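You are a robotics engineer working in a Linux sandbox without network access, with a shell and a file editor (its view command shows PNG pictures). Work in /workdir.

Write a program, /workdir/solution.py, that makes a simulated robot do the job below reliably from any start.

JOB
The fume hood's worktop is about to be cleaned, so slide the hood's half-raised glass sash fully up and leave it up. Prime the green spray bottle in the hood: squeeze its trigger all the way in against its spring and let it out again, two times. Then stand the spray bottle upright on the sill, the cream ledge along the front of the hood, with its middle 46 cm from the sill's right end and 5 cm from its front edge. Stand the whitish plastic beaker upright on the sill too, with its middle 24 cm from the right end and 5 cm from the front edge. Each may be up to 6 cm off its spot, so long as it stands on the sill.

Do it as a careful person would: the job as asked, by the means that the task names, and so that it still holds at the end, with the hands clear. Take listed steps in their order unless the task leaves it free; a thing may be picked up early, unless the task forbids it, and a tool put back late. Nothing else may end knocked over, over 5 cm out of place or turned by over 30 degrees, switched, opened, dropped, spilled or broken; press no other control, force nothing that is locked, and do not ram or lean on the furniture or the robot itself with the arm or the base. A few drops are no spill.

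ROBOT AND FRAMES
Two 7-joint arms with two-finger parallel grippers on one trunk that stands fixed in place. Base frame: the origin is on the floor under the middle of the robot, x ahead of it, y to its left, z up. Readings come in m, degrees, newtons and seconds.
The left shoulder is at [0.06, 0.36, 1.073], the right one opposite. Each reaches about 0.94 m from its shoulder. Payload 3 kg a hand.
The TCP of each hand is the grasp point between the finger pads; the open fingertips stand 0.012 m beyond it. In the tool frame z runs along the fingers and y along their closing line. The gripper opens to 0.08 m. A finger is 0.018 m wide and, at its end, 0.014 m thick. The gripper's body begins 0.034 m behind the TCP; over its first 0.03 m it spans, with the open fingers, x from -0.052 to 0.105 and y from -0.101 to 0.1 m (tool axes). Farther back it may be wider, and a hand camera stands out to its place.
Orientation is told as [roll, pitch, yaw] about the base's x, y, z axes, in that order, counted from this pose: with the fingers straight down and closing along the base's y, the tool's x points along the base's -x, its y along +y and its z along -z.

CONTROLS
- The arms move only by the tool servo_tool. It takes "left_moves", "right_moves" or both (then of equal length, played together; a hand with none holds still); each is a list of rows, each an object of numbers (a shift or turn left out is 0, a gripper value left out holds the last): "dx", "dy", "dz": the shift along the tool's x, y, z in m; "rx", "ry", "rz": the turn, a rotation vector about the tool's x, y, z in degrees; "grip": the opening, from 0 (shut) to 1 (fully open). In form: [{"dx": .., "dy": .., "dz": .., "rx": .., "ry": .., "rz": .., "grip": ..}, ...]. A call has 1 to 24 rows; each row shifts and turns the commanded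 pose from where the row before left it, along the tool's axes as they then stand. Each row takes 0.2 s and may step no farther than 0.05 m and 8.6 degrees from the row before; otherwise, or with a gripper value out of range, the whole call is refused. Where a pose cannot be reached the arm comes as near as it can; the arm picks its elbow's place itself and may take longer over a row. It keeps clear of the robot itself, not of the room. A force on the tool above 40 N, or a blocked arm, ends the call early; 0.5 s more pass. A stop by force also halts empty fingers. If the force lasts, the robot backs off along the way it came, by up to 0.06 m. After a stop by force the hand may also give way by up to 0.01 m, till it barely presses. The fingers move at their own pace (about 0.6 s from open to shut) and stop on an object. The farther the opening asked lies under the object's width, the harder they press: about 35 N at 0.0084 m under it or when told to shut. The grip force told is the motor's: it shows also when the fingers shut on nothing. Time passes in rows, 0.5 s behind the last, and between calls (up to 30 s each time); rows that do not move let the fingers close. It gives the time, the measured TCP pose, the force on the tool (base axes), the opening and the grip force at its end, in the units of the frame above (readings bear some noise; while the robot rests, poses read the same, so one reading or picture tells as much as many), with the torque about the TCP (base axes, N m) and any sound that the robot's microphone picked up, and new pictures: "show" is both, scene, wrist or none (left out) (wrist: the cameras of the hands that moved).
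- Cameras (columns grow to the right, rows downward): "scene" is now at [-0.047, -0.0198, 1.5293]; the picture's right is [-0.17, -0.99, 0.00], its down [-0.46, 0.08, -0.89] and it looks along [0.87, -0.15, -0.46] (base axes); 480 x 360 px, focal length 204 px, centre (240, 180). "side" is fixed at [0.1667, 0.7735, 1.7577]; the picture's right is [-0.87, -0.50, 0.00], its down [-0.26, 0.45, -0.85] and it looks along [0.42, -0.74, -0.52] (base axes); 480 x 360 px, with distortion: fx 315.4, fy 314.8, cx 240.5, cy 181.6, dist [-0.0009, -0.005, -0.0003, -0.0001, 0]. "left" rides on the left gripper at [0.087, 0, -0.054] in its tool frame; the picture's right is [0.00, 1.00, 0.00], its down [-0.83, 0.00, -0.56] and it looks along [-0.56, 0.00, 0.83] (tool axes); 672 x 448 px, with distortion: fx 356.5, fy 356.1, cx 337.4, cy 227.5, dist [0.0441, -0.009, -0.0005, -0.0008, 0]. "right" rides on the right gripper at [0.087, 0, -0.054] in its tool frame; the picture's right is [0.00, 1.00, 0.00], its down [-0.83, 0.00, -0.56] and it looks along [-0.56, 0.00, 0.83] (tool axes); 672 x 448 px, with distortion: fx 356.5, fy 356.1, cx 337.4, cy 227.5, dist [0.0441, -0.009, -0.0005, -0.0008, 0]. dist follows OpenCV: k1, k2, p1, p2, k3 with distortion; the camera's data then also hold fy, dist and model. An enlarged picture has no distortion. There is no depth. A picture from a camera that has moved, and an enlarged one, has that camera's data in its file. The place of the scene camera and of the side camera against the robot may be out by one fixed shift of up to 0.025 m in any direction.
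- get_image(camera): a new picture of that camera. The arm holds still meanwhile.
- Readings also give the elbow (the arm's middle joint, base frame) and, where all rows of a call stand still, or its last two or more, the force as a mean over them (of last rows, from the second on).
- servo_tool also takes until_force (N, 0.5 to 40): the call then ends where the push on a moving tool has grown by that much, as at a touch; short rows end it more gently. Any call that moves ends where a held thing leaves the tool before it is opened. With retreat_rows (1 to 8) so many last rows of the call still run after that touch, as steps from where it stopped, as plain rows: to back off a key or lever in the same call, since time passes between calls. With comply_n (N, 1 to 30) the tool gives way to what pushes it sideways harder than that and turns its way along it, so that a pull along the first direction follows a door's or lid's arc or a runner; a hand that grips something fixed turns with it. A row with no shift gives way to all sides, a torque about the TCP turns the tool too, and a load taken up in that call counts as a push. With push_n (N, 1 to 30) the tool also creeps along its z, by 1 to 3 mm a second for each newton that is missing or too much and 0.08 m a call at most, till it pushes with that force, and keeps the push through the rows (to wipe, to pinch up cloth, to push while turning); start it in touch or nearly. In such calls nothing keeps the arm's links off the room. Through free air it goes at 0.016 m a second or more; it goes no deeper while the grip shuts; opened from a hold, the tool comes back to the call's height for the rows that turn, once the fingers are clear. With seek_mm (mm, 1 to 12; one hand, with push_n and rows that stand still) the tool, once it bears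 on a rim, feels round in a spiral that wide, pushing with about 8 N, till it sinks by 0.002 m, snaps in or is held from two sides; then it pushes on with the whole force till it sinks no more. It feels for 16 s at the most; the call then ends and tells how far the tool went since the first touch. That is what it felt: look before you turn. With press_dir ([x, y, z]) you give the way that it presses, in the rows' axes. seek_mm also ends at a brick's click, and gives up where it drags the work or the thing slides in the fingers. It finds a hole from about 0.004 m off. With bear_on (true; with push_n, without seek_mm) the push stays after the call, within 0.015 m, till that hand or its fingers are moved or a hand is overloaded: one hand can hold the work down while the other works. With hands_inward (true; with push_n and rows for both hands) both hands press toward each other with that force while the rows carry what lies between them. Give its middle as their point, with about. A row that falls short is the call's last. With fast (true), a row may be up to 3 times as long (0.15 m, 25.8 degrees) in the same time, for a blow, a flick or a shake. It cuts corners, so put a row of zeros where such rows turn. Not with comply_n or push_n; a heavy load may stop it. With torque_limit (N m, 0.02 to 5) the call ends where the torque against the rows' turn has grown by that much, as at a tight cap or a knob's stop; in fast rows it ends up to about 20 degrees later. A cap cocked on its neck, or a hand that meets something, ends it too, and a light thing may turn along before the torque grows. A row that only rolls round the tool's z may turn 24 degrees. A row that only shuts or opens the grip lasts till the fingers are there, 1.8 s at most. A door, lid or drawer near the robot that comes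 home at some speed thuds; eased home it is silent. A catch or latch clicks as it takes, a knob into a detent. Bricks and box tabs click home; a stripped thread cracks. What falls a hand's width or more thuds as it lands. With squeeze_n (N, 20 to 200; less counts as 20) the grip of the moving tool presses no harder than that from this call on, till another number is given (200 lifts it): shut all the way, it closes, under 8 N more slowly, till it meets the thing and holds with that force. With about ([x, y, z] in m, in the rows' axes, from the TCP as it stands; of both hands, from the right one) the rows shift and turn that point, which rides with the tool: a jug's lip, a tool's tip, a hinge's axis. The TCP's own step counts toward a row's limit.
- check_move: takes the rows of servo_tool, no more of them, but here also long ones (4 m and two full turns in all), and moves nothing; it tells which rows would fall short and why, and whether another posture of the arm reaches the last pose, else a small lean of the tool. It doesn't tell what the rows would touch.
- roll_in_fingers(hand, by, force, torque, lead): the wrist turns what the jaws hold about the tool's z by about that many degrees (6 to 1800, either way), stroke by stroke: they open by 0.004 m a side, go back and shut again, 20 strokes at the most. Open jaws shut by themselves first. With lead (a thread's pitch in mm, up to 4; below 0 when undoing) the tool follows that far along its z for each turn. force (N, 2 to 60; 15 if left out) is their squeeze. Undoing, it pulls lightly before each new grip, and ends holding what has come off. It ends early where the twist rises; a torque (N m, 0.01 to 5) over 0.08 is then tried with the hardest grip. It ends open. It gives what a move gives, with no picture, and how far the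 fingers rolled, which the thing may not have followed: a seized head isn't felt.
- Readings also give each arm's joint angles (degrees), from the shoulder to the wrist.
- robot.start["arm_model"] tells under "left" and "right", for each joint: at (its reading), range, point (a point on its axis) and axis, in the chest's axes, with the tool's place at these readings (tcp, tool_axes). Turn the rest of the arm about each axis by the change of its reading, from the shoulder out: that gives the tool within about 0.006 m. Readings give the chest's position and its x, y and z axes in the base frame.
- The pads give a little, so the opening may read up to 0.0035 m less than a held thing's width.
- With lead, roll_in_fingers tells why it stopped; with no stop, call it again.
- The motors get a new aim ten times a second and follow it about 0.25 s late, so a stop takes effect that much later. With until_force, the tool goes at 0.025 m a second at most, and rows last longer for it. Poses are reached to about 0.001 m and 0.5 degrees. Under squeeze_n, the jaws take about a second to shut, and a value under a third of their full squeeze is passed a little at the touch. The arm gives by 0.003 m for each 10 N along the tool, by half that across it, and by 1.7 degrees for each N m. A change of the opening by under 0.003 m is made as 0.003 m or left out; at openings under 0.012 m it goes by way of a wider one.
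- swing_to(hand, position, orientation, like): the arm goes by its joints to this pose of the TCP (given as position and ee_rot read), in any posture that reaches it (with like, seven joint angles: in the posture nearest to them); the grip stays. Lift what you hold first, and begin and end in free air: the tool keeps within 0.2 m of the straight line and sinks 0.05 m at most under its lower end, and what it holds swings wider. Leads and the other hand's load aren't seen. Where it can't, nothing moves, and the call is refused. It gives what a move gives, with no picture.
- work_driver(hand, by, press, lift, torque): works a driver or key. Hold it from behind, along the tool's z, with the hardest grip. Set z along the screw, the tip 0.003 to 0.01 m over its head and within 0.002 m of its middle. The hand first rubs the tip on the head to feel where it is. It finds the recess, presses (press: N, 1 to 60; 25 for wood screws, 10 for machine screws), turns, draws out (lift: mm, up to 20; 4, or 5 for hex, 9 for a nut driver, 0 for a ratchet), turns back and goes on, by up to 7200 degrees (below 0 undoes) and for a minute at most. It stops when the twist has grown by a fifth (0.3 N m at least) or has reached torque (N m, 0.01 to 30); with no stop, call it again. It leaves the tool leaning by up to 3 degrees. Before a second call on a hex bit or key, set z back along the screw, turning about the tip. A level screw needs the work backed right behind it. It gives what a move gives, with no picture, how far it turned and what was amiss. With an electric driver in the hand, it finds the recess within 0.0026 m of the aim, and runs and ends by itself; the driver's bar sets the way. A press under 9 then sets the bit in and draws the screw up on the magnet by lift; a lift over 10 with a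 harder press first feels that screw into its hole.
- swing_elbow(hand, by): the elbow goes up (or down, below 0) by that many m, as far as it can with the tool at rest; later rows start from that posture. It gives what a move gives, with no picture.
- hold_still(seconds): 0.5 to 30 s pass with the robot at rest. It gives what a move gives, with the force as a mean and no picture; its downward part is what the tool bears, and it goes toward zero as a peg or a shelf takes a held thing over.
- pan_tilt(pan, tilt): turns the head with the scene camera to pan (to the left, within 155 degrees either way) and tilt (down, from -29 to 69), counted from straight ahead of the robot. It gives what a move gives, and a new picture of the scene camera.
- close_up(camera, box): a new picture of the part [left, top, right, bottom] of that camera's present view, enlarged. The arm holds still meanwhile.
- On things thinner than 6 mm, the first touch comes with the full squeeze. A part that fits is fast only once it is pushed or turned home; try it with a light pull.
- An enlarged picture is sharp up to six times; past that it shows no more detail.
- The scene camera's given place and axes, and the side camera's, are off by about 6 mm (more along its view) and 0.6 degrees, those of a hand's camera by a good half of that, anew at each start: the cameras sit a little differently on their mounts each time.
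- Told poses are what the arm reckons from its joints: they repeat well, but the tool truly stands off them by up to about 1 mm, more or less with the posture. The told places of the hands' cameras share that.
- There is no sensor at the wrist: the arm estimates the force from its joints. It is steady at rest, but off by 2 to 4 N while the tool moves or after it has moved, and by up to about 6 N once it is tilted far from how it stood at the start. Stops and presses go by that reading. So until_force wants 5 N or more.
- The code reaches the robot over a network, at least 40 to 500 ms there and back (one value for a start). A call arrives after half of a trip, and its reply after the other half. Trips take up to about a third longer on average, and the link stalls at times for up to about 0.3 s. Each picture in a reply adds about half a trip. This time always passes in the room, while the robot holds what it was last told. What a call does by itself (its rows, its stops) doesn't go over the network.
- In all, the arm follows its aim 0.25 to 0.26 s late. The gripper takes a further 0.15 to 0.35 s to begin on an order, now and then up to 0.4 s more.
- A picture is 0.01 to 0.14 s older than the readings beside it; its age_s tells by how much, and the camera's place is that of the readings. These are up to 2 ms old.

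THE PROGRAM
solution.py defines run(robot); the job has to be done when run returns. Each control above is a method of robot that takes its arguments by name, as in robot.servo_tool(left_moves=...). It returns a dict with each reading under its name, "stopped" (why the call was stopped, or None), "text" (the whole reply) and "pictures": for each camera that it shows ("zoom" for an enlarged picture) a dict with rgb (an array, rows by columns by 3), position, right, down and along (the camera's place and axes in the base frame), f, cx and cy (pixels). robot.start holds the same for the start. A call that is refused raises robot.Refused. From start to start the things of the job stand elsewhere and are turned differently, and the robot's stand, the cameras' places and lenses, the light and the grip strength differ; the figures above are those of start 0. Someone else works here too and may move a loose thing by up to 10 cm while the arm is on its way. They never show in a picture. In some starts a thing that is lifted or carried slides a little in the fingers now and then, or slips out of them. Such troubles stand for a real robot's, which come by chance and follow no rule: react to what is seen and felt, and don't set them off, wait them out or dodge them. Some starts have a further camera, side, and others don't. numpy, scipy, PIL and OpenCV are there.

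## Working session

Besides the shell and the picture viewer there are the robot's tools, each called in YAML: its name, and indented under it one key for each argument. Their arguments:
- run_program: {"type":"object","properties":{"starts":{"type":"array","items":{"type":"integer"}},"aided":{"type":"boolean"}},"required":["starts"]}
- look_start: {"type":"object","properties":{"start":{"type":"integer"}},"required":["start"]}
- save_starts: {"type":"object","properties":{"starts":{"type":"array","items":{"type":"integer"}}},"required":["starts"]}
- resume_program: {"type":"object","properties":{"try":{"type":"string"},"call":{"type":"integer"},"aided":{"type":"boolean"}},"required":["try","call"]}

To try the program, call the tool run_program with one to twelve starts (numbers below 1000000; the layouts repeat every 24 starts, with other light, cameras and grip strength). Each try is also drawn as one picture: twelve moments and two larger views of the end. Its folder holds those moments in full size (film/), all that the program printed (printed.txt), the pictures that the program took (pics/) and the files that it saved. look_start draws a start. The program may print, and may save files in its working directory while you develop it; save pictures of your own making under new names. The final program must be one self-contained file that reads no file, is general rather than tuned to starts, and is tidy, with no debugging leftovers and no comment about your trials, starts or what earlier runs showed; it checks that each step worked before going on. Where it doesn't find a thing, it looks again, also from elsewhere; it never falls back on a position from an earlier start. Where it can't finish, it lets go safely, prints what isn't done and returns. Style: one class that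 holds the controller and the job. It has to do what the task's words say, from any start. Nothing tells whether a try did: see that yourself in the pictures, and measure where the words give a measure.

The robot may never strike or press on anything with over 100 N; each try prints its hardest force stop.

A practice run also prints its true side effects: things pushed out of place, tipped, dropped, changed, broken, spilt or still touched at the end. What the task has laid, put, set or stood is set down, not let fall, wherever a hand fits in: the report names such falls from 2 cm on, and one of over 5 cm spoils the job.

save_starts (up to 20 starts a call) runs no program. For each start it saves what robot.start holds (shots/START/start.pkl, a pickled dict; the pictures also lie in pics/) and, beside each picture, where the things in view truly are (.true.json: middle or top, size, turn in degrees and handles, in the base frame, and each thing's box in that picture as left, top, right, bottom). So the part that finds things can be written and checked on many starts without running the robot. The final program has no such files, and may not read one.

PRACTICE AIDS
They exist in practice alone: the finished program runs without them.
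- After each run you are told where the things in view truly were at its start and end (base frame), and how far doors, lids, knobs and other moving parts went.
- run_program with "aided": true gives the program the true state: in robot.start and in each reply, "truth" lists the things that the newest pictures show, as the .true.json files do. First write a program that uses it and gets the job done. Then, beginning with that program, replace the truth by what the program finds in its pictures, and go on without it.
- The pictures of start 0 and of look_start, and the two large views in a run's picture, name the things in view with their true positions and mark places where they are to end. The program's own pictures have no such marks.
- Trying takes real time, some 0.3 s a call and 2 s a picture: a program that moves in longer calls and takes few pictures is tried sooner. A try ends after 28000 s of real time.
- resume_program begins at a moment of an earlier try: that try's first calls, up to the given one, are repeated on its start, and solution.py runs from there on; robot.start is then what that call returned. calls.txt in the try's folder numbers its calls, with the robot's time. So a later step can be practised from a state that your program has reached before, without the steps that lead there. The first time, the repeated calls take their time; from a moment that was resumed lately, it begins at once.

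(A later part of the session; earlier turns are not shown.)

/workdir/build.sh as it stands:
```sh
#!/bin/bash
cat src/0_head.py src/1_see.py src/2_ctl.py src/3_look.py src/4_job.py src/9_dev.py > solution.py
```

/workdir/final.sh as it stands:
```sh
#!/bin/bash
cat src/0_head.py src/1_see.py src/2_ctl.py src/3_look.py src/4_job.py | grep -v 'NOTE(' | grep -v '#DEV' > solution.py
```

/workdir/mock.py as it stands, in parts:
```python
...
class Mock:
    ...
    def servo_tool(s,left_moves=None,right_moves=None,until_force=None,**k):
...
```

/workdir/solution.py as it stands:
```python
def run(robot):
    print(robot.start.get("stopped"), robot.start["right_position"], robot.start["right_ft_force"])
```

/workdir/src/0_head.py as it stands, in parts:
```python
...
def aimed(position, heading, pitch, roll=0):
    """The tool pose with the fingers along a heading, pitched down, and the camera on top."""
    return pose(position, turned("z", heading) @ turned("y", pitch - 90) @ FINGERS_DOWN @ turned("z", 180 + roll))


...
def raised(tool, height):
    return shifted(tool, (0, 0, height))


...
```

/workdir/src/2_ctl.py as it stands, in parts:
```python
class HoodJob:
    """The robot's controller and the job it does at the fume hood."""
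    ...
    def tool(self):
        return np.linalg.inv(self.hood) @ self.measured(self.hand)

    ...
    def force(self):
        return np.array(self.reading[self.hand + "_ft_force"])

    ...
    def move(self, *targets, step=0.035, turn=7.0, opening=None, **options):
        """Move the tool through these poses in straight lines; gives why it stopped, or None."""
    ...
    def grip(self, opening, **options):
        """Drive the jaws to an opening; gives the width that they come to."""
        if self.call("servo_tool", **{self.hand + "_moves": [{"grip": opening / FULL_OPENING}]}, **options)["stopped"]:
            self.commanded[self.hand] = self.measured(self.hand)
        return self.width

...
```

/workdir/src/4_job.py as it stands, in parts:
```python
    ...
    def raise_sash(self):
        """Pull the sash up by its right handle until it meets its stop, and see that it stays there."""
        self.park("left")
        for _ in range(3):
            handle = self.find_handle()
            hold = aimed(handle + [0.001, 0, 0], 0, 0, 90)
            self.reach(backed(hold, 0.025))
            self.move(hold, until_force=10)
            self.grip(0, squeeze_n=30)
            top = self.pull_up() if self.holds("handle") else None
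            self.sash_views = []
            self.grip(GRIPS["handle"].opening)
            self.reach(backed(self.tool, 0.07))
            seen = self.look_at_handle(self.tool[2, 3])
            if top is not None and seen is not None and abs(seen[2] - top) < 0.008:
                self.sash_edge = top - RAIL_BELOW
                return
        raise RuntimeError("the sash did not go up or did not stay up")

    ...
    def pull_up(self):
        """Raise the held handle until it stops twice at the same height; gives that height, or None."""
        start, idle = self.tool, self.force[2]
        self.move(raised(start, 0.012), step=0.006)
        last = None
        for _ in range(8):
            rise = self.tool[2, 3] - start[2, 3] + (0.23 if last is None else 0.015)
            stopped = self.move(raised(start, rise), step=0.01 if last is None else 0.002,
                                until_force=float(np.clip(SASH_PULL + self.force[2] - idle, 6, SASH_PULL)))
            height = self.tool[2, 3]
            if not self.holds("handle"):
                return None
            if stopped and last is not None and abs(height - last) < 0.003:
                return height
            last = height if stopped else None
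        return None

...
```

resume_program:
  try: "017_start153"
  call: 12

```text
start 153: the program ran to its end; ended at 26 s after 0 calls; force stops 2, the hardest at 40 N; side effects: sash is still touched; picture: runs/019_start153/film.png
truly, at the start (base frame, m): hood sash middle [0.709, 0.15, 1.601], slid to 0.24 (shut 0.0, open 0.4); bench cleaner bottle middle [0.841, -0.246, 1.009], turned -165.0 degrees; bench cleaner bottle trigger middle [0.871, -0.238, 1.077], turned to -0.0 degrees (shut 0.0, open 20.0); hood sill top [0.714, 0.05, 0.918], turned -90.0 degrees; plastic beaker middle [0.784, -0.042, 0.945], turned -90.0 degrees; pink sash note middle [0.705, 0.178, 1.364], turned -90.0 degrees; hood light switch middle [0.641, -0.423, 1.403], turned to 8.0 degrees (shut -8.0, open 8.0)
truly, at the end (base frame, m): hood sash middle [0.709, 0.15, 1.801], slid to 0.44 (shut 0.0, open 0.4); bench cleaner bottle middle [0.841, -0.246, 1.009], turned -165.0 degrees; hood sill top [0.714, 0.05, 0.918], turned -90.0 degrees; plastic beaker middle [0.784, -0.042, 0.945], turned -90.0 degrees; hood light switch middle [0.641, -0.423, 1.403], turned to 8.0 degrees (shut -8.0, open 8.0); hood fan switch middle [0.641, -0.447, 1.403], turned to 8.0 degrees (shut -8.0, open 8.0); pink sash note middle [0.705, 0.178, 1.564], turned -90.0 degrees; nitrogen knob middle [0.615, -0.428, 1.177], turned to 0.0 degrees (shut 0.0, open 180.0)
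truly, parts that move: hood sash slides from 0 (shut) to 400 (open) mm: 240 at the start, 240 to 440 on the way, 440 at the end; bench cleaner bottle trigger turns from 0 (shut) to 20 (open) degrees: -0 at the start, -0 to -0 on the way, -0 at the end; hood light switch turns from -8 (shut) to 8 (open) degrees: 8 at the start, 8 to 8 on the way, 8 at the end; nitrogen knob turns from 0 (shut) to 180 (open) degrees: 0 at the start, 0 to 0 on the way, 0 at the end; hood fan switch turns from -8 (shut) to 8 (open) degrees: 8 at the start, 8 to 8 on the way, 8 at the end; mantle socket switch turns from -8 (shut) to 8 (open) degrees: -0.4 at the start, -6.9 to 7.2 on the way, 2.1 at the end; side clamp screw turns from 0 (shut) to 180 (open) degrees: 0 at the start, 0 to 0 on the way, 0 at the end
stopped in row 5 (right hand): the force on the tool changed by as much as was asked; the commanded pose now lies on the row's line, as far along as the tool got [0.6703, -0.1823, 1.4677] [-0.1, 1.4, -10.8]
```

resume_program:
  try: "017_start157"
  call: 11

```text
start 157: the program ran to its end; ended at 23 s after 0 calls; force stops 1, the hardest at 40 N; side effects: sash is still touched; picture: runs/020_start157/film.png
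truly, at the start (base frame, m): hood sash middle [0.81, 0.2, 1.601], slid to 0.24 (shut 0.0, open 0.4); bench cleaner bottle middle [0.9, -0.199, 1.009], turned -156.0 degrees; bench cleaner bottle trigger middle [0.928, -0.186, 1.077], turned to -0.0 degrees (shut 0.0, open 20.0); hood sill top [0.814, 0.1, 0.918], turned -90.0 degrees; plastic beaker middle [0.884, 0.008, 0.945], turned -90.0 degrees
truly, at the end (base frame, m): hood sash middle [0.81, 0.2, 1.801], slid to 0.44 (shut 0.0, open 0.4); bench cleaner bottle middle [0.9, -0.199, 1.009], turned -156.0 degrees; bench cleaner bottle trigger middle [0.928, -0.186, 1.077], turned to -0.0 degrees (shut 0.0, open 20.0); hood sill top [0.814, 0.1, 0.918], turned -90.0 degrees; plastic beaker middle [0.884, 0.008, 0.945], turned -90.0 degrees; hood light switch middle [0.741, -0.373, 1.403], turned to 8.0 degrees (shut -8.0, open 8.0); hood fan switch middle [0.741, -0.397, 1.403], turned to 8.0 degrees (shut -8.0, open 8.0); pink sash note middle [0.805, 0.227, 1.564], turned -90.0 degrees; nitrogen knob middle [0.715, -0.378, 1.177], turned to 0.0 degrees (shut 0.0, open 180.0)
truly, parts that move: hood sash slides from 0 (shut) to 400 (open) mm: 240 at the start, 240 to 440 on the way, 440 at the end; bench cleaner bottle trigger turns from 0 (shut) to 20 (open) degrees: -0 at the start, -0 to -0 on the way, -0 at the end; nitrogen knob turns from 0 (shut) to 180 (open) degrees: 0 at the start, 0 to 0 on the way, 0 at the end; hood light switch turns from -8 (shut) to 8 (open) degrees: 8 at the start, 8 to 8 on the way, 8 at the end; hood fan switch turns from -8 (shut) to 8 (open) degrees: 8 at the start, 8 to 8 on the way, 8 at the end; mantle socket switch turns from -8 (shut) to 8 (open) degrees: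 6.3 at the start, -8.2 to 12 on the way, 1.2 at the end; side clamp screw turns from 0 (shut) to 180 (open) degrees: 0 at the start, 0 to 0 on the way, 0 at the end
stopped in row 21 (right hand): the force on the tool changed by as much as was asked; the commanded pose now lies on the row's line, as far along as the tool got [0.7731, -0.1305, 1.4664] [-7.6, 6.4, -12.5]
```

```bash
cd /workdir && python3 - <<'E'
def edit(p,*pairs):
    s=open(p).read()
    for a,b in pairs:
        assert s.count(a)==1,(p,a); s=s.replace(a,b)
    open(p,'w').write(s)
edit('src/4_job.py',
('''        """Raise the held handle until it stops twice at the same height; gives that height, or None."""
        start, idle = self.tool, self.force[2]
        self.move(raised(start, 0.012), step=0.006)
        last = None
        for _ in range(8):
            rise = self.tool[2, 3] - start[2, 3] + (0.23 if last is None else 0.015)
            stopped = self.move(raised(start, rise), step=0.01 if last is None else 0.002,
''','''        """Ease the held handle up until it stops twice at the same height; gives that height, or None."""
        start, idle, last = self.tool, self.force[2], None
        for _ in range(16):
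            stroke = 0.06 if last is None else 0.018
            stopped = self.move(raised(start, self.tool[2, 3] - start[2, 3] + stroke), step=stroke / 22,
'''))
E
cat > src/9_test3.py <<'E'


HoodJob.prime_bottle = lambda self: None
HoodJob.stand_on_sill = lambda self, *a: None
E
./build.sh && cat src/9_test3.py >> solution.py; grep -h -A0 -E "^ 1[0-2] t=.*w=0.00" runs/01[34]_*/dev.txt | grep " 10 t" | grep -oE "F=\[[^]]*\]" | tr '\n' ' '
```

```text
F=[  0   4 -10] F=[  1  -1 -12] F=[  0  -3 -11] F=[ -1   1 -18] F=[-2  0 -8] F=[ -4  -3 -12] F=[ -4   3 -11] F=[-6 -6 -6] F=[ -2   0 -12] F=[ -8  -1 -14] F=[ -2   6 -10] F=[ -1  -5 -16] F=[  0  -1 -19] F=[ -3  -1 -14] F=[  3   0 -14] F=[  0   2 -15] F=[  2  -1 -13] F=[ -3   4 -16] F=[ -2   6 -14] F=[ -2  -3 -15] F=[-6 -4 -9] F=[  5  -4 -12] F=[ -2  -2 -14] F=[ -2  -1 -14] 
```

run_program:
  starts: [146,153,157,142]
  aided: true

```text
start 146: the program ran to its end; ended at 39 s after 17 calls; force stops 1, the hardest at 40 N; side effects: none; picture: runs/021_start146/film.png
truly, at the start (base frame, m): hood sash middle [0.759, 0.15, 1.601], slid to 0.24 (shut 0.0, open 0.4); bench cleaner bottle middle [0.872, -0.234, 1.009], turned 163.0 degrees; hood sill top [0.764, 0.05, 0.918], turned -90.0 degrees; plastic beaker middle [0.834, -0.042, 0.945], turned -90.0 degrees
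truly, at the end (base frame, m): hood sash middle [0.759, 0.15, 1.801], slid to 0.44 (shut 0.0, open 0.4); bench cleaner bottle middle [0.872, -0.234, 1.009], turned 163.0 degrees; hood sill top [0.764, 0.05, 0.918], turned -90.0 degrees; plastic beaker middle [0.834, -0.042, 0.945], turned -90.0 degrees; hood light switch middle [0.691, -0.423, 1.403], turned to 8.0 degrees (shut -8.0, open 8.0); hood fan switch middle [0.691, -0.447, 1.403], turned to 8.0 degrees (shut -8.0, open 8.0); nitrogen knob middle [0.665, -0.428, 1.177], turned to 0.0 degrees (shut 0.0, open 180.0); pink sash note middle [0.755, 0.178, 1.564], turned -90.0 degrees
truly, parts that move: hood sash slides from 0 (shut) to 400 (open) mm: 240 at the start, 240 to 440 on the way, 440 at the end; nitrogen knob turns from 0 (shut) to 180 (open) degrees: 0 at the start, 0 to 0 on the way, 0 at the end; hood light switch turns from -8 (shut) to 8 (open) degrees: 8 at the start, 8 to 8 on the way, 8 at the end; hood fan switch turns from -8 (shut) to 8 (open) degrees: 8 at the start, 8 to 8 on the way, 8 at the end; mantle socket switch turns from -8 (shut) to 8 (open) degrees: 3.2 at the start, -5 to 3.7 on the way, 0.7 at the end; bench cleaner bottle trigger turns from 0 (shut) to 20 (open) degrees: -0 at the start, -0 to -0 on the way, -0 at the end; side clamp screw turns from 0 (shut) to 180 (open) degrees: 0 at the start, 0 to 0 on the way, 0 at the end
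The job is done.
cpu 1 calls 17 t 38.6

start 153: the program ran to its end; ended at 39 s after 17 calls; force stops 1, the hardest at 40 N; side effects: none; picture: runs/021_start153/film.png
truly, at the start (base frame, m): hood sash middle [0.709, 0.15, 1.601], slid to 0.24 (shut 0.0, open 0.4); bench cleaner bottle middle [0.841, -0.246, 1.009], turned -165.0 degrees; bench cleaner bottle trigger middle [0.871, -0.238, 1.077], turned to -0.0 degrees (shut 0.0, open 20.0); hood sill top [0.714, 0.05, 0.918], turned -90.0 degrees; plastic beaker middle [0.784, -0.042, 0.945], turned -90.0 degrees; pink sash note middle [0.705, 0.178, 1.364], turned -90.0 degrees; hood light switch middle [0.641, -0.423, 1.403], turned to 8.0 degrees (shut -8.0, open 8.0)
truly, at the end (base frame, m): hood sash middle [0.709, 0.15, 1.801], slid to 0.44 (shut 0.0, open 0.4); bench cleaner bottle middle [0.841, -0.246, 1.009], turned -165.0 degrees; hood sill top [0.714, 0.05, 0.918], turned -90.0 degrees; plastic beaker middle [0.784, -0.042, 0.945], turned -90.0 degrees; hood light switch middle [0.641, -0.423, 1.403], turned to 8.0 degrees (shut -8.0, open 8.0); nitrogen knob middle [0.615, -0.428, 1.177], turned to 0.0 degrees (shut 0.0, open 180.0); pink sash note middle [0.705, 0.178, 1.564], turned -90.0 degrees
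truly, parts that move: hood sash slides from 0 (shut) to 400 (open) mm: 240 at the start, 240 to 440 on the way, 440 at the end; bench cleaner bottle trigger turns from 0 (shut) to 20 (open) degrees: -0 at the start, -0 to -0 on the way, -0 at the end; hood light switch turns from -8 (shut) to 8 (open) degrees: 8 at the start, 8 to 8 on the way, 8 at the end; nitrogen knob turns from 0 (shut) to 180 (open) degrees: 0 at the start, 0 to 0 on the way, 0 at the end; hood fan switch turns from -8 (shut) to 8 (open) degrees: 8 at the start, 8 to 8 on the way, 8 at the end; mantle socket switch turns from -8 (shut) to 8 (open) degrees: -3.6 at the start, -6.8 to 6.2 on the way, -6.8 at the end; side clamp screw turns from 0 (shut) to 180 (open) degrees: 0 at the start, 0 to 0 on the way, 0 at the end
The job is done.
cpu 2 calls 17 t 39.2

start 157: the program ran to its end; ended at 37 s after 17 calls; force stops 0; side effects: none; picture: runs/021_start157/film.png
truly, at the start (base frame, m): hood sash middle [0.81, 0.2, 1.601], slid to 0.24 (shut 0.0, open 0.4); bench cleaner bottle middle [0.9, -0.199, 1.009], turned -156.0 degrees; bench cleaner bottle trigger middle [0.928, -0.186, 1.077], turned to -0.0 degrees (shut 0.0, open 20.0); hood sill top [0.814, 0.1, 0.918], turned -90.0 degrees; plastic beaker middle [0.884, 0.008, 0.945], turned -90.0 degrees
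truly, at the end (base frame, m): hood sash middle [0.81, 0.2, 1.801], slid to 0.44 (shut 0.0, open 0.4); bench cleaner bottle middle [0.9, -0.199, 1.009], turned -156.0 degrees; bench cleaner bottle trigger middle [0.928, -0.186, 1.077], turned to -0.0 degrees (shut 0.0, open 20.0); hood sill top [0.814, 0.1, 0.918], turned -90.0 degrees; plastic beaker middle [0.884, 0.008, 0.945], turned -90.0 degrees; hood light switch middle [0.741, -0.373, 1.403], turned to 8.0 degrees (shut -8.0, open 8.0); hood fan switch middle [0.741, -0.397, 1.403], turned to 8.0 degrees (shut -8.0, open 8.0); nitrogen knob middle [0.715, -0.378, 1.177], turned to 0.0 degrees (shut 0.0, open 180.0); pink sash note middle [0.805, 0.227, 1.564], turned -90.0 degrees
truly, parts that move: hood sash slides from 0 (shut) to 400 (open) mm: 240 at the start, 240 to 440 on the way, 440 at the end; bench cleaner bottle trigger turns from 0 (shut) to 20 (open) degrees: -0 at the start, -0 to -0 on the way, -0 at the end; nitrogen knob turns from 0 (shut) to 180 (open) degrees: 0 at the start, 0 to 0 on the way, 0 at the end; hood light switch turns from -8 (shut) to 8 (open) degrees: 8 at the start, 8 to 8 on the way, 8 at the end; hood fan switch turns from -8 (shut) to 8 (open) degrees: 8 at the start, 8 to 8 on the way, 8 at the end; mantle socket switch turns from -8 (shut) to 8 (open) degrees: -1.4 at the start, -7 to 8.2 on the way, 1.5 at the end; side clamp screw turns from 0 (shut) to 180 (open) degrees: 0 at the start, 0 to 0 on the way, 0 at the end
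The job is done.
cpu 1 calls 17 t 36.8

start 142: the program ran to its end; ended at 45 s after 17 calls; force stops 0; side effects: none; picture: runs/021_start142/film.png
truly, at the start (base frame, m): hood sash middle [0.678, -0.396, 1.601], slid to 0.24 (shut 0.0, open 0.4); bench cleaner bottle middle [0.479, -0.772, 1.009], turned 128.0 degrees; hood sill top [0.611, -0.47, 0.918], turned -135.0 degrees; plastic beaker middle [0.596, -0.584, 0.945], turned -135.0 degrees
truly, at the end (base frame, m): hood sash middle [0.678, -0.396, 1.801], slid to 0.44 (shut 0.0, open 0.4); bench cleaner bottle middle [0.479, -0.772, 1.009], turned 128.0 degrees; hood sill top [0.611, -0.47, 0.918], turned -135.0 degrees; plastic beaker middle [0.596, -0.584, 0.945], turned -135.0 degrees; hood light switch middle [0.225, -0.752, 1.403], turned to 8.0 degrees (shut -8.0, open 8.0); hood fan switch middle [0.208, -0.769, 1.403], turned to 8.0 degrees (shut -8.0, open 8.0); nitrogen knob middle [0.203, -0.737, 1.177], turned to 0.0 degrees (shut 0.0, open 180.0); pink sash note middle [0.695, -0.373, 1.564], turned -135.0 degrees
truly, parts that move: hood sash slides from 0 (shut) to 400 (open) mm: 240 at the start, 240 to 440 on the way, 440 at the end; hood light switch turns from -8 (shut) to 8 (open) degrees: 8 at the start, 8 to 8 on the way, 8 at the end; hood fan switch turns from -8 (shut) to 8 (open) degrees: 8 at the start, 8 to 8 on the way, 8 at the end; mantle socket switch turns from -8 (shut) to 8 (open) degrees: -3.3 at the start, -3.3 to 2 on the way, 2 at the end; side clamp screw turns from 0 (shut) to 180 (open) degrees: 0 at the start, 0 to 0 on the way, 0 at the end; side clamp slides from -143 (shut) to 352 (open) mm: -0 at the start, -0 to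 -0 on the way, -0 at the end; nitrogen knob turns from 0 (shut) to 180 (open) degrees: 0 at the start, 0 to 0 on the way, 0 at the end
The job is done.
cpu 2 calls 17 t 43.8
```

```bash
cd /workdir && for n in 146 153 157 142; do echo == $n; grep -vE "^       " runs/021_start$n/dev.txt | sed -n 8,16p | cut -c1-200; done
```

```text
== 146
  8 t= 14.1 servo  1r [0.012 0.179 1.267] h0 p-0 F=[ 0 -2 -5] w=0.0449 g=0.1 [10]  
  9 t= 15.4 servo  1r [0.012 0.179 1.266] h0 p-0 F=[ 0  0 -6] w=0.0071 g=20.5 [30] stopped in row 1 (right hand): the force on the tool passed its limit at 40 N (the readings are from after the 
 10 t= 20.6 servo 23r [0.012 0.179 1.326] h0 p0 F=[ -1  -1 -19] w=0.0071 g=20.8 [24.0]  
 11 t= 25.7 servo 22r [0.012 0.179 1.386] h0 p0 F=[ -1  -1 -18] w=0.0071 g=20.9 [11.2]  
 12 t= 30.7 servo 22r [0.012 0.179 1.445] h0 p0 F=[ -2   0 -18] w=0.0071 g=20.9 [12.100000000000001]  
 13 t= 33.5 servo 22r [0.012 0.179 1.466] h0 p0 F=[ -3   1 -20] w=0.0071 g=20.9 [11.400000000000002] stopped in row 11 (right hand): the force on the tool changed by as much as was asked; the commande
 14 t= 35.4 servo 23r [0.012 0.179 1.466] h0 p0 F=[ -2   1 -20] w=0.0071 g=21.4 [9.900000000000002] stopped in row 6 (right hand): the force on the tool changed by as much as was asked; the commanded 
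 15 t= 37.6 servo  1r [0.013 0.179 1.465] h0 p-0 F=[ 0  0 -7] w=0.0452 g=0.0   
 16 t= 38.6 servo  2r [-0.056  0.18   1.463] h0 p-0 F=[ 2  0 -6] w=0.0452 g=0.1   
== 153
  8 t= 12.4 servo  1r [0.019 0.181 1.269] h-0 p0 F=[ 0  1 -3] w=0.0449 g=0.1 [10]  
  9 t= 13.6 servo  1r [0.019 0.181 1.268] h-0 p0 F=[ 0  0 -3] w=0.0069 g=30.6 [30] stopped in row 1 (right hand): the force on the tool passed its limit at 40 N (the readings are from after the 
 10 t= 18.8 servo 23r [0.02  0.181 1.325] h-0 p0 F=[ -1   0 -16] w=0.0083 g=6.5 [24.0]  
 11 t= 23.8 servo 22r [0.019 0.181 1.382] h-0 p-0 F=[  0   0 -15] w=0.0083 g=6.1 [11.4]  
 12 t= 28.6 servo 21r [0.019 0.181 1.44 ] h-0 p-0 F=[ -1   1 -16] w=0.0083 g=6.1 [12.0]  
 13 t= 32.1 servo 22r [0.02  0.181 1.468] h-0 p0 F=[  0   1 -14] w=0.0079 g=5.0 [10.799999999999999] stopped in row 15 (right hand): the force on the tool changed by as much as was asked; the commande
 14 t= 34.7 servo 23r [0.02  0.181 1.468] h-0 p0 F=[  0   0 -12] w=0.0076 g=5.4 [13.4] stopped in row 10 (right hand): the force on the tool changed by as much as was asked; the commanded pose now  
 15 t= 37.1 servo  1r [0.019 0.181 1.468] h-0 p0 F=[ 1  0 -2] w=0.0452 g=0.1   
 16 t= 39.2 servo  3r [-0.05   0.182  1.469] h-0 p0 F=[ 0  1 -1] w=0.0452 g=0.0   
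== 157
  8 t= 12.5 servo  1r [0.018 0.177 1.267] h0 p0 F=[-4  6  3] w=0.045 g=0.1 [10]  
  9 t= 14.4 servo  1r [0.018 0.177 1.266] h0 p0 F=[-4  5  3] w=0.007 g=27.0 [30]  
 10 t= 19.4 servo 22r [0.018 0.177 1.326] h0 p0 F=[ -5   5 -11] w=0.007 g=27.2 [24.0]  
 11 t= 24.7 servo 23r [0.018 0.177 1.387] h0 p0 F=[ -7   5 -11] w=0.007 g=27.5 [10.3]  
 12 t= 29.9 servo 23r [0.018 0.177 1.446] h0 p0 F=[ -6   6 -12] w=0.007 g=27.3 [9.6]  
 13 t= 32.7 servo 22r [0.018 0.177 1.466] h0 p0 F=[ -7   7 -12] w=0.007 g=27.5 [9.3] stopped in row 11 (right hand): the force on the tool changed by as much as was asked; the commanded pose now  
 14 t= 34.4 servo 23r [0.018 0.177 1.466] h0 p0 F=[ -7   7 -12] w=0.007 g=26.8 [8.4] stopped in row 6 (right hand): the force on the tool changed by as much as was asked; the commanded pose now l 
 15 t= 35.7 servo  1r [0.018 0.176 1.467] h0 p0 F=[-4  6  2] w=0.045 g=0.0   
 16 t= 36.8 servo  2r [-0.052  0.175  1.468] h0 p0 F=[-5  6  3] w=0.045 g=0.0   
== 142
  8 t= 15.7 servo  1r [0.013 0.179 1.269] h-0 p-0 F=[1 1 3] w=0.045 g=0.1 [10]  
  9 t= 18.2 servo  1r [0.013 0.179 1.267] h0 p0 F=[ 0  2 -3] w=0.0071 g=28.3 [30]  
 10 t= 23.5 servo 22r [0.012 0.179 1.33 ] h-0 p0 F=[ 0  1 -7] w=0.0071 g=27.1 [24.0]  
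 11 t= 29.0 servo 23r [0.013 0.179 1.392] h0 p0 F=[-1  0 -9] w=0.0071 g=28.1 [19.8]  
 12 t= 34.6 servo 23r [0.013 0.179 1.454] h0 p0 F=[ 0  2 -9] w=0.0071 g=28.4 [17.9]  
 13 t= 37.3 servo 23r [0.012 0.179 1.467] h0 p1 F=[ 2 -2 -9] w=0.0071 g=28.1 [17.7] stopped in row 9 (right hand): the force on the tool changed by as much as was asked; the commanded pose now l 
 14 t= 39.6 servo 23r [0.012 0.179 1.467] h0 p1 F=[  2  -1 -17] w=0.0071 g=28.5 [17.6] stopped in row 7 (right hand): the force on the tool changed by as much as was asked; the commanded pose now l 
 15 t= 41.5 servo  1r [0.012 0.179 1.468] h0 p1 F=[1 1 5] w=0.045 g=0.1   
 16 t= 43.8 servo  3r [-0.059  0.179  1.468] h0 p1 F=[ 2 -1  5] w=0.045 g=0.2   
```

```bash
cd /workdir && cat > solution.py <<'E'
def run(robot):
    def S(rows, **k):
        return robot.servo_tool(right_moves=rows, **k)
    G = lambda w: {"grip": w / 0.08}
    ways = {
        "plain30": lambda: [S([G(0)], squeeze_n=30)],
        "plain20": lambda: [S([G(0)], squeeze_n=20)],
        "two": lambda: [S([G(0.015)], squeeze_n=20), S([G(0)])],
        "steps": lambda: [S([G(0.019)], squeeze_n=20), S([G(0.0155), G(0.0155), G(0.012), G(0.012), G(0.012)]), S([G(0)])],
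        "comply": lambda: [S([G(0)] * 7, squeeze_n=20, comply_n=5)],
    }
    for name, way in ways.items():
        out = []
        for off in (0.0012, -0.0012, 0.002, -0.002, 0.003, -0.003, 0.0015, -0.0015):
            S([G(0.045)]); S([{"dy": off}])
            rs = way(); r = rs[-1]
            out.append("".join("X" if x["stopped"] else "." for x in rs) + f"{r['right_width'] * 1000:.0f}")
            if r["stopped"]: S([G(0)])
        print(name, out, r["right_position"], flush=True)
E
```

```text
(no output)
```

resume_program:
  try: "021_start153"
  call: 8

```text
start 153: the program ran to its end; ended at 236 s after 146 calls; force stops 2, the hardest at 40 N; side effects: sash is still touched; picture: runs/022_start153/film.png
truly, at the start (base frame, m): hood sash middle [0.709, 0.15, 1.601], slid to 0.24 (shut 0.0, open 0.4); bench cleaner bottle middle [0.841, -0.246, 1.009], turned -165.0 degrees; bench cleaner bottle trigger middle [0.871, -0.238, 1.077], turned to -0.0 degrees (shut 0.0, open 20.0); hood sill top [0.714, 0.05, 0.918], turned -90.0 degrees; plastic beaker middle [0.784, -0.042, 0.945], turned -90.0 degrees; pink sash note middle [0.705, 0.178, 1.364], turned -90.0 degrees; hood light switch middle [0.641, -0.423, 1.403], turned to 8.0 degrees (shut -8.0, open 8.0)
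truly, at the end (base frame, m): hood sash middle [0.709, 0.15, 1.601], slid to 0.2398 (shut 0.0, open 0.4); bench cleaner bottle middle [0.841, -0.246, 1.009], turned -165.0 degrees; hood sill top [0.714, 0.05, 0.918], turned -90.0 degrees; plastic beaker middle [0.784, -0.042, 0.945], turned -90.0 degrees; nitrogen knob middle [0.615, -0.428, 1.177], turned to 0.0 degrees (shut 0.0, open 180.0); hood light switch middle [0.641, -0.423, 1.403], turned to 8.0 degrees (shut -8.0, open 8.0); hood fan switch middle [0.641, -0.447, 1.403], turned to 8.0 degrees (shut -8.0, open 8.0); pink sash note middle [0.705, 0.178, 1.364], turned -90.0 degrees; mantle socket switch middle [0.641, -0.41, 0.959], turned to 0.0 degrees (shut -8.0, open 8.0); side clamp screw middle [0.93, 0.059, 1.072], turned to 0.0 degrees (shut 0.0, open 180.0); red marker middle [0.847, -0.145, 0.903], turned -92.0 degrees; water feed hose middle [0.835, 0.086, 0.997]; mantle plug middle [0.639, -0.443, 0.944], turned -90.0 degrees; red cooling bath middle [0.912, -0.057, 0.947], turned -90.0 degrees; mantle cord middle [0.717, -0.118, 0.85]; white stirring rod middle [0.897, -0.163, 0.9], turned -93.0 degrees
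truly, parts that move: hood sash slides from 0 (shut) to 400 (open) mm: 240 at the start, 239.7 to 240.3 on the way, 239.8 at the end; bench cleaner bottle trigger turns from 0 (shut) to 20 (open) degrees: -0 at the start, -0 to -0 on the way, -0 at the end; hood light switch turns from -8 (shut) to 8 (open) degrees: 8 at the start, 8 to 8 on the way, 8 at the end; nitrogen knob turns from 0 (shut) to 180 (open) degrees: 0 at the start, 0 to 0 on the way, 0 at the end; hood fan switch turns from -8 (shut) to 8 (open) degrees: 8 at the start, 8 to 8 on the way, 8 at the end; mantle socket switch turns from -8 (shut) to 8 (open) degrees: -3.6 at the start, -12 to 12.3 on the way, 0 at the end; side clamp screw turns from 0 (shut) to 180 (open) degrees: 0 at the start, 0 to 0 on the way, 0 at the end
plain30 ['.7', '.7', '.7', '.7', 'X7', 'X7', '.7', '.7'] [0.6715, -0.1809, 1.2678]
plain20 ['.7', '.7', '.7', '.7', '.7', '.7', '.7', '.7'] [0.6713, -0.1807, 1.2675]
two ['..7', '..7', '..7', '..7', '..7', '..7', '..7', '..7'] [0.6709, -0.1809, 1.2674]
steps ['...7', '...7', '...7', '...7', '...7', '...7', '...7', '...7'] [0.671, -0.1811, 1.2671]
comply ['.7', '.7', '.7', '.7', '.7', '.7', '.7', '.7'] [0.6711, -0.1809, 1.2673]
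```

```bash
cd /workdir && python3 - <<'E'
def edit(p,*pairs):
    s=open(p).read()
    for a,b in pairs:
        assert s.count(a)==1,(p,a); s=s.replace(a,b)
    open(p,'w').write(s)
edit('src/4_job.py',
('''            hold = aimed(handle + [0.001, 0, 0], 0, 0, 90)
''','''            hold = aimed(handle + [0.001, 0, -0.001], 0, 0, 90)
'''),
('''            self.grip(0, squeeze_n=30)
''','''            for opening, squeeze in ((0.016, 20), (0, 20), (0, 40)):    # shut gently on the heavy sash, then firmly
                self.grip(opening, squeeze_n=squeeze)
'''))
E
./build.sh && cat src/9_test3.py >> solution.py
```

```text
(no output)
```

run_program:
  starts: [146,153,157,142]
  aided: true

```text
start 146: the program ran to its end; ended at 41 s after 19 calls; force stops 0; side effects: none; picture: runs/023_start146/film.png
truly, at the start (base frame, m): hood sash middle [0.759, 0.15, 1.601], slid to 0.24 (shut 0.0, open 0.4); bench cleaner bottle middle [0.872, -0.234, 1.009], turned 163.0 degrees; hood sill top [0.764, 0.05, 0.918], turned -90.0 degrees; plastic beaker middle [0.834, -0.042, 0.945], turned -90.0 degrees
truly, at the end (base frame, m): hood sash middle [0.759, 0.15, 1.801], slid to 0.44 (shut 0.0, open 0.4); bench cleaner bottle middle [0.872, -0.234, 1.009], turned 163.0 degrees; hood sill top [0.764, 0.05, 0.918], turned -90.0 degrees; plastic beaker middle [0.834, -0.042, 0.945], turned -90.0 degrees; hood light switch middle [0.691, -0.423, 1.403], turned to 8.0 degrees (shut -8.0, open 8.0); hood fan switch middle [0.691, -0.447, 1.403], turned to 8.0 degrees (shut -8.0, open 8.0); nitrogen knob middle [0.665, -0.428, 1.177], turned to 0.0 degrees (shut 0.0, open 180.0); pink sash note middle [0.755, 0.178, 1.564], turned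 -90.0 degrees
truly, parts that move: hood sash slides from 0 (shut) to 400 (open) mm: 240 at the start, 240 to 440 on the way, 440 at the end; nitrogen knob turns from 0 (shut) to 180 (open) degrees: 0 at the start, 0 to 0 on the way, 0 at the end; hood light switch turns from -8 (shut) to 8 (open) degrees: 8 at the start, 8 to 8 on the way, 8 at the end; hood fan switch turns from -8 (shut) to 8 (open) degrees: 8 at the start, 8 to 8 on the way, 8 at the end; mantle socket switch turns from -8 (shut) to 8 (open) degrees: 0.5 at the start, -8.2 to 6.7 on the way, 1 at the end; bench cleaner bottle trigger turns from 0 (shut) to 20 (open) degrees: -0 at the start, -0 to -0 on the way, -0 at the end; side clamp screw turns from 0 (shut) to 180 (open) degrees: 0 at the start, 0 to 0 on the way, 0 at the end
The job is done.
cpu 2 calls 19 t 40.4

start 153: the program ran to its end; ended at 40 s after 19 calls; force stops 0; side effects: none; picture: runs/023_start153/film.png
truly, at the start (base frame, m): hood sash middle [0.709, 0.15, 1.601], slid to 0.24 (shut 0.0, open 0.4); bench cleaner bottle middle [0.841, -0.246, 1.009], turned -165.0 degrees; bench cleaner bottle trigger middle [0.871, -0.238, 1.077], turned to -0.0 degrees (shut 0.0, open 20.0); hood sill top [0.714, 0.05, 0.918], turned -90.0 degrees; plastic beaker middle [0.784, -0.042, 0.945], turned -90.0 degrees; pink sash note middle [0.705, 0.178, 1.364], turned -90.0 degrees; hood light switch middle [0.641, -0.423, 1.403], turned to 8.0 degrees (shut -8.0, open 8.0)
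truly, at the end (base frame, m): hood sash middle [0.709, 0.15, 1.801], slid to 0.44 (shut 0.0, open 0.4); bench cleaner bottle middle [0.841, -0.246, 1.009], turned -165.0 degrees; hood sill top [0.714, 0.05, 0.918], turned -90.0 degrees; plastic beaker middle [0.784, -0.042, 0.945], turned -90.0 degrees; hood light switch middle [0.641, -0.423, 1.403], turned to 8.0 degrees (shut -8.0, open 8.0); nitrogen knob middle [0.615, -0.428, 1.177], turned to 0.0 degrees (shut 0.0, open 180.0); pink sash note middle [0.705, 0.178, 1.564], turned -90.0 degrees
truly, parts that move: hood sash slides from 0 (shut) to 400 (open) mm: 240 at the start, 240 to 440 on the way, 440 at the end; bench cleaner bottle trigger turns from 0 (shut) to 20 (open) degrees: -0 at the start, -0 to -0 on the way, -0 at the end; hood light switch turns from -8 (shut) to 8 (open) degrees: 8 at the start, 8 to 8 on the way, 8 at the end; nitrogen knob turns from 0 (shut) to 180 (open) degrees: 0 at the start, 0 to 0 on the way, 0 at the end; hood fan switch turns from -8 (shut) to 8 (open) degrees: 8 at the start, 8 to 8 on the way, 8 at the end; mantle socket switch turns from -8 (shut) to 8 (open) degrees: 7.2 at the start, -4.8 to 10.2 on the way, -0.9 at the end; side clamp screw turns from 0 (shut) to 180 (open) degrees: 0 at the start, 0 to 0 on the way, 0 at the end
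The job is done.
cpu 1 calls 19 t 39.7

start 157: the program ran to its end; ended at 40 s after 19 calls; force stops 0; side effects: none; picture: runs/023_start157/film.png
truly, at the start (base frame, m): hood sash middle [0.81, 0.2, 1.601], slid to 0.24 (shut 0.0, open 0.4); bench cleaner bottle middle [0.9, -0.199, 1.009], turned -156.0 degrees; bench cleaner bottle trigger middle [0.928, -0.186, 1.077], turned to -0.0 degrees (shut 0.0, open 20.0); hood sill top [0.814, 0.1, 0.918], turned -90.0 degrees; plastic beaker middle [0.884, 0.008, 0.945], turned -90.0 degrees
truly, at the end (base frame, m): hood sash middle [0.81, 0.2, 1.801], slid to 0.44 (shut 0.0, open 0.4); bench cleaner bottle middle [0.9, -0.199, 1.009], turned -156.0 degrees; bench cleaner bottle trigger middle [0.928, -0.186, 1.077], turned to -0.0 degrees (shut 0.0, open 20.0); hood sill top [0.814, 0.1, 0.918], turned -90.0 degrees; plastic beaker middle [0.884, 0.008, 0.945], turned -90.0 degrees; hood light switch middle [0.741, -0.373, 1.403], turned to 8.0 degrees (shut -8.0, open 8.0); hood fan switch middle [0.741, -0.397, 1.403], turned to 8.0 degrees (shut -8.0, open 8.0); nitrogen knob middle [0.715, -0.378, 1.177], turned to 0.0 degrees (shut 0.0, open 180.0); pink sash note middle [0.805, 0.227, 1.564], turned -90.0 degrees
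truly, parts that move: hood sash slides from 0 (shut) to 400 (open) mm: 240 at the start, 240 to 440 on the way, 440 at the end; bench cleaner bottle trigger turns from 0 (shut) to 20 (open) degrees: -0 at the start, -0 to -0 on the way, -0 at the end; nitrogen knob turns from 0 (shut) to 180 (open) degrees: 0 at the start, 0 to 0 on the way, 0 at the end; hood light switch turns from -8 (shut) to 8 (open) degrees: 8 at the start, 8 to 8 on the way, 8 at the end; hood fan switch turns from -8 (shut) to 8 (open) degrees: 8 at the start, 8 to 8 on the way, 8 at the end; mantle socket switch turns from -8 (shut) to 8 (open) degrees: 1.7 at the start, -2.4 to 8.2 on the way, -2.4 at the end; side clamp screw turns from 0 (shut) to 180 (open) degrees: 0 at the start, 0 to 0 on the way, 0 at the end
The job is done.
cpu 1 calls 19 t 40.1

start 142: the program ran to its end; ended at 47 s after 19 calls; force stops 0; side effects: none; picture: runs/023_start142/film.png
truly, at the start (base frame, m): hood sash middle [0.678, -0.396, 1.601], slid to 0.24 (shut 0.0, open 0.4); bench cleaner bottle middle [0.479, -0.772, 1.009], turned 128.0 degrees; hood sill top [0.611, -0.47, 0.918], turned -135.0 degrees; plastic beaker middle [0.596, -0.584, 0.945], turned -135.0 degrees
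truly, at the end (base frame, m): hood sash middle [0.678, -0.396, 1.801], slid to 0.44 (shut 0.0, open 0.4); bench cleaner bottle middle [0.479, -0.772, 1.009], turned 128.0 degrees; hood sill top [0.611, -0.47, 0.918], turned -135.0 degrees; plastic beaker middle [0.596, -0.584, 0.945], turned -135.0 degrees; hood light switch middle [0.225, -0.752, 1.403], turned to 8.0 degrees (shut -8.0, open 8.0); hood fan switch middle [0.208, -0.769, 1.403], turned to 8.0 degrees (shut -8.0, open 8.0); nitrogen knob middle [0.203, -0.737, 1.177], turned to 0.0 degrees (shut 0.0, open 180.0); pink sash note middle [0.695, -0.373, 1.564], turned -135.0 degrees
truly, parts that move: hood sash slides from 0 (shut) to 400 (open) mm: 240 at the start, 240 to 440 on the way, 440 at the end; hood light switch turns from -8 (shut) to 8 (open) degrees: 8 at the start, 8 to 8 on the way, 8 at the end; hood fan switch turns from -8 (shut) to 8 (open) degrees: 8 at the start, 8 to 8 on the way, 8 at the end; mantle socket switch turns from -8 (shut) to 8 (open) degrees: -3.3 at the start, -3.3 to 8.2 on the way, 8.2 at the end; side clamp screw turns from 0 (shut) to 180 (open) degrees: 0 at the start, 0 to 0 on the way, 0 at the end; side clamp slides from -143 (shut) to 352 (open) mm: -0 at the start, -0 to -0 on the way, -0 at the end; nitrogen knob turns from 0 (shut) to 180 (open) degrees: 0 at the start, 0 to 0 on the way, 0 at the end
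The job is done.
cpu 2 calls 19 t 46.4
```

```bash
cd /workdir && for n in 146 153 157 142; do echo == $n; grep -vE "^       " runs/023_start$n/dev.txt | sed -n '8,12p;15,17p' | cut -c1-110; done
```

```text
== 146
  8 t= 13.7 servo  1r [0.013 0.18  1.266] h0 p0 F=[ 0  0 -5] w=0.0449 g=0.0 [10]  
  9 t= 15.0 servo  1r [0.013 0.181 1.266] h0 p0 F=[ 0  0 -5] w=0.016 g=0.1 [20]  
 10 t= 16.4 servo  1r [0.013 0.18  1.266] h0 p0 F=[ 0  0 -3] w=0.0071 g=21.4 [20]  
 11 t= 17.3 servo  1r [0.013 0.18  1.266] h0 p0 F=[ 0  0 -3] w=0.0071 g=20.9 [40]  
 12 t= 22.5 servo 23r [0.013 0.18  1.325] h0 p0 F=[ -1   1 -21] w=0.0071 g=21.4 [24.0]  
 15 t= 35.6 servo 22r [0.013 0.18  1.466] h1 p0 F=[ -2   0 -20] w=0.0071 g=20.6 [8.000000000000002] stopped in
 16 t= 37.2 servo 23r [0.013 0.18  1.466] h1 p0 F=[ -1   0 -19] w=0.0071 g=20.8 [6.799999999999999] stopped in
 17 t= 38.4 servo  1r [0.013 0.181 1.467] h1 p0 F=[-1  0 -6] w=0.0452 g=0.1   
== 153
  8 t= 12.1 servo  1r [0.02  0.182 1.267] h-0 p0 F=[ 0  0 -2] w=0.0449 g=0.0 [10]  
  9 t= 14.1 servo  1r [0.02  0.182 1.268] h-0 p0 F=[ 0  0 -2] w=0.0158 g=0.1 [20]  
 10 t= 16.2 servo  1r [0.02  0.182 1.267] h-0 p0 F=[-1  0 -2] w=0.0073 g=18.6 [20]  
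 11 t= 17.5 servo  1r [0.02  0.182 1.267] h-0 p0 F=[ 0 -1 -2] w=0.0069 g=30.5 [40]  
 12 t= 22.5 servo 22r [0.02  0.182 1.327] h-0 p-0 F=[  0   0 -15] w=0.0069 g=30.5 [24.0]  
 15 t= 35.2 servo 22r [0.02  0.182 1.468] h-1 p-0 F=[ -1   2 -16] w=0.0069 g=31.3 [9.799999999999999] stopped 
 16 t= 37.1 servo 23r [0.02  0.182 1.468] h-1 p-0 F=[ -1   2 -16] w=0.0069 g=30.5 [9.9] stopped in row 6 (righ
 17 t= 38.5 servo  1r [0.02  0.182 1.468] h-1 p-0 F=[ 0  1 -2] w=0.0449 g=0.1   
== 157
  8 t= 12.4 servo  1r [0.019 0.177 1.267] h0 p-0 F=[-4  6  3] w=0.045 g=0.1 [10]  
  9 t= 14.2 servo  1r [0.019 0.177 1.267] h0 p-0 F=[-4  6  3] w=0.0173 g=0.1 [20]  
 10 t= 16.1 servo  1r [0.019 0.177 1.266] h0 p-0 F=[-4  6  3] w=0.007 g=16.1 [20]  
 11 t= 17.5 servo  1r [0.019 0.177 1.266] h0 p-0 F=[-4  6  3] w=0.007 g=26.2 [40]  
 12 t= 22.7 servo 23r [0.019 0.177 1.327] h0 p-0 F=[-6  6 -9] w=0.007 g=26.4 [24.0]  
 15 t= 35.6 servo 23r [0.019 0.177 1.466] h0 p-0 F=[ -4   7 -12] w=0.007 g=26.7 [9.8] stopped in row 9 (right 
 16 t= 37.3 servo 23r [0.019 0.177 1.466] h0 p-0 F=[ -3   7 -13] w=0.007 g=27.2 [9.3] stopped in row 6 (right 
 17 t= 38.8 servo  1r [0.017 0.177 1.467] h0 p-0 F=[-6  6  2] w=0.045 g=0.1   
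== 142
  8 t= 15.7 servo  1r [0.013 0.178 1.267] h0 p0 F=[1 1 3] w=0.045 g=0.1 [10]  
  9 t= 17.8 servo  1r [0.012 0.178 1.268] h-0 p0 F=[1 0 4] w=0.017 g=0.0 [20]  
 10 t= 20.2 servo  1r [0.012 0.178 1.267] h-0 p0 F=[1 0 4] w=0.0071 g=16.8 [20]  
 11 t= 21.8 servo  1r [0.012 0.178 1.267] h-0 p0 F=[2 1 4] w=0.0071 g=28.1 [40]  
 12 t= 27.3 servo 23r [0.012 0.178 1.327] h-0 p0 F=[ 1  0 -8] w=0.0071 g=28.4 [24.0]  
 15 t= 41.2 servo 22r [0.012 0.178 1.467] h-0 p0 F=[-1  1 -8] w=0.0071 g=27.6 [10.9] stopped in row 11 (right 
 16 t= 43.3 servo 23r [0.012 0.178 1.467] h-0 p0 F=[-1  1 -9] w=0.0071 g=27.6 [11.7] stopped in row 6 (right h
 17 t= 44.8 servo  1r [0.012 0.178 1.468] h-0 p0 F=[1 0 5] w=0.045 g=0.1   
```

```bash
cd /workdir && ./final.sh && cp solution.py final_024.py && python3 -m py_compile solution.py && grep -nE "NOTE|DEV|pickle|open\(|harness|truth" solution.py; awk 'length>120{print FNR": "length}' solution.py; ls runs | tail -5; sed -n '/the sash$/,/taking and setting down/p' solution.py; sed -n '/the whole job/,$p' solution.py
```

```text
022_start153
023_start142
023_start146
023_start153
023_start157
    # ------------------------------------------------------------------ the sash

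    def raise_sash(self):
        """Pull the sash up by its right handle until it meets its stop, and see that it stays there."""
        self.park("left")
        for _ in range(3):
            handle = self.find_handle()
            hold = aimed(handle + [0.001, 0, -0.001], 0, 0, 90)
            self.reach(backed(hold, 0.025))
            self.move(hold, until_force=10)
            for opening, squeeze in ((0.016, 20), (0, 20), (0, 40)):    # shut gently on the heavy sash, then firmly
                self.grip(opening, squeeze_n=squeeze)
            top = self.pull_up() if self.holds("handle") else None
            self.sash_views = []
            self.grip(GRIPS["handle"].opening)
            self.reach(backed(self.tool, 0.07))
            seen = self.look_at_handle(self.tool[2, 3])
            if top is not None and seen is not None and abs(seen[2] - top) < 0.008:
                self.sash_edge = top - RAIL_BELOW
                return
        raise RuntimeError("the sash did not go up or did not stay up")

    def look_at_handle(self, height):
        self.sash_views.append(self.picture(self.hand))
        return fit_handle(self.sash_views[-1], height)

    def find_handle(self):
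        """Bring the hand before the sash's rail, with its jaws upright, and give the handle's middle."""
        for trial in range(3):
            if trial or len(self.sash_views) < 3:
                self.sash_views += [self.picture("scene"), self.picture("left")]
            handle = np.array([HANDLE_X, HANDLE_Y, search_rail(self.sash_views)])
            self.sash_edge = handle[2] - RAIL_BELOW
            if any(self.swing(backed(aimed(handle, 0, 0, 90), back), roll=90) for back in (0.11, 0.08, 0.06)):
                self.grip(GRIPS["handle"].opening)
                handle = self.look_at_handle(handle[2])
                if handle is not None:
                    self.reach(backed(aimed(handle, 0, 0, 90), 0.045))
                    handle = self.look_at_handle(handle[2])
                if handle is not None:
                    return handle
        raise RuntimeError("the sash's handle can't be found or reached")

    def pull_up(self):
        """Ease the held handle up until it stops twice at the same height; gives that height, or None."""
        start, idle, last = self.tool, self.force[2], None
        for _ in range(16):
            stroke = 0.06 if last is None else 0.018
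            stopped = self.move(raised(start, self.tool[2, 3] - start[2, 3] + stroke), step=stroke / 22,
                                until_force=float(np.clip(SASH_PULL + self.force[2] - idle, 6, SASH_PULL)))
            height = self.tool[2, 3]
            if not self.holds("handle"):
                return None
            if stopped and last is not None and abs(height - last) < 0.003:
                return height
            last = height if stopped else None
        return None

    # ------------------------------------------------------------------ taking and setting down
    # ------------------------------------------------------------------ the whole job

    def check_sill(self):
        for name, spot in SPOTS.items():
            self.stand_on_sill(name, spot)

    def let_go(self):
        """Set down whatever the hand holds, open it and draw it back."""
        self.commanded[self.hand] = self.measured(self.hand)
        if self.reading[self.hand + "_gripper_force"] > 5 and self.width > EMPTY_JAWS:
            self.move(raised(self.tool, -0.06), step=0.003, until_force=6)
        self.grip(min(self.width + 0.016, FULL_OPENING))
        self.move(shifted(self.tool, -0.05 * self.tool[:3, 2]), step=0.005, until_force=10)

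    def attempt(self, name, step):
        """Do one step of the job, afresh if something goes wrong; gives whether it is done."""
        for _ in range(3):
            try:
                step()
                return True
            except (RuntimeError, self.robot.Refused) as trouble:
                print(f"While {name}: {trouble}.")
                with contextlib.suppress(self.robot.Refused):
                    self.let_go()
        return False

    def run(self):
        steps = [("finding the hood", self.find_hood),
                 ("raising the sash", self.raise_sash),
                 ("priming the spray bottle", self.prime_bottle),
                 ("standing the spray bottle on the sill", lambda: self.stand_on_sill("bottle", SPOTS["bottle"])),
                 ("standing the beaker on the sill", lambda: self.stand_on_sill("beaker", SPOTS["beaker"])),
                 ("seeing that both stand on their spots", self.check_sill)]
        while steps and self.attempt(*steps[0]):
            steps.pop(0)
        print(f"Not done: {', '.join(name for name, _ in steps)}." if steps else "The job is done.")


def run(robot):
    HoodJob(robot).run()
```

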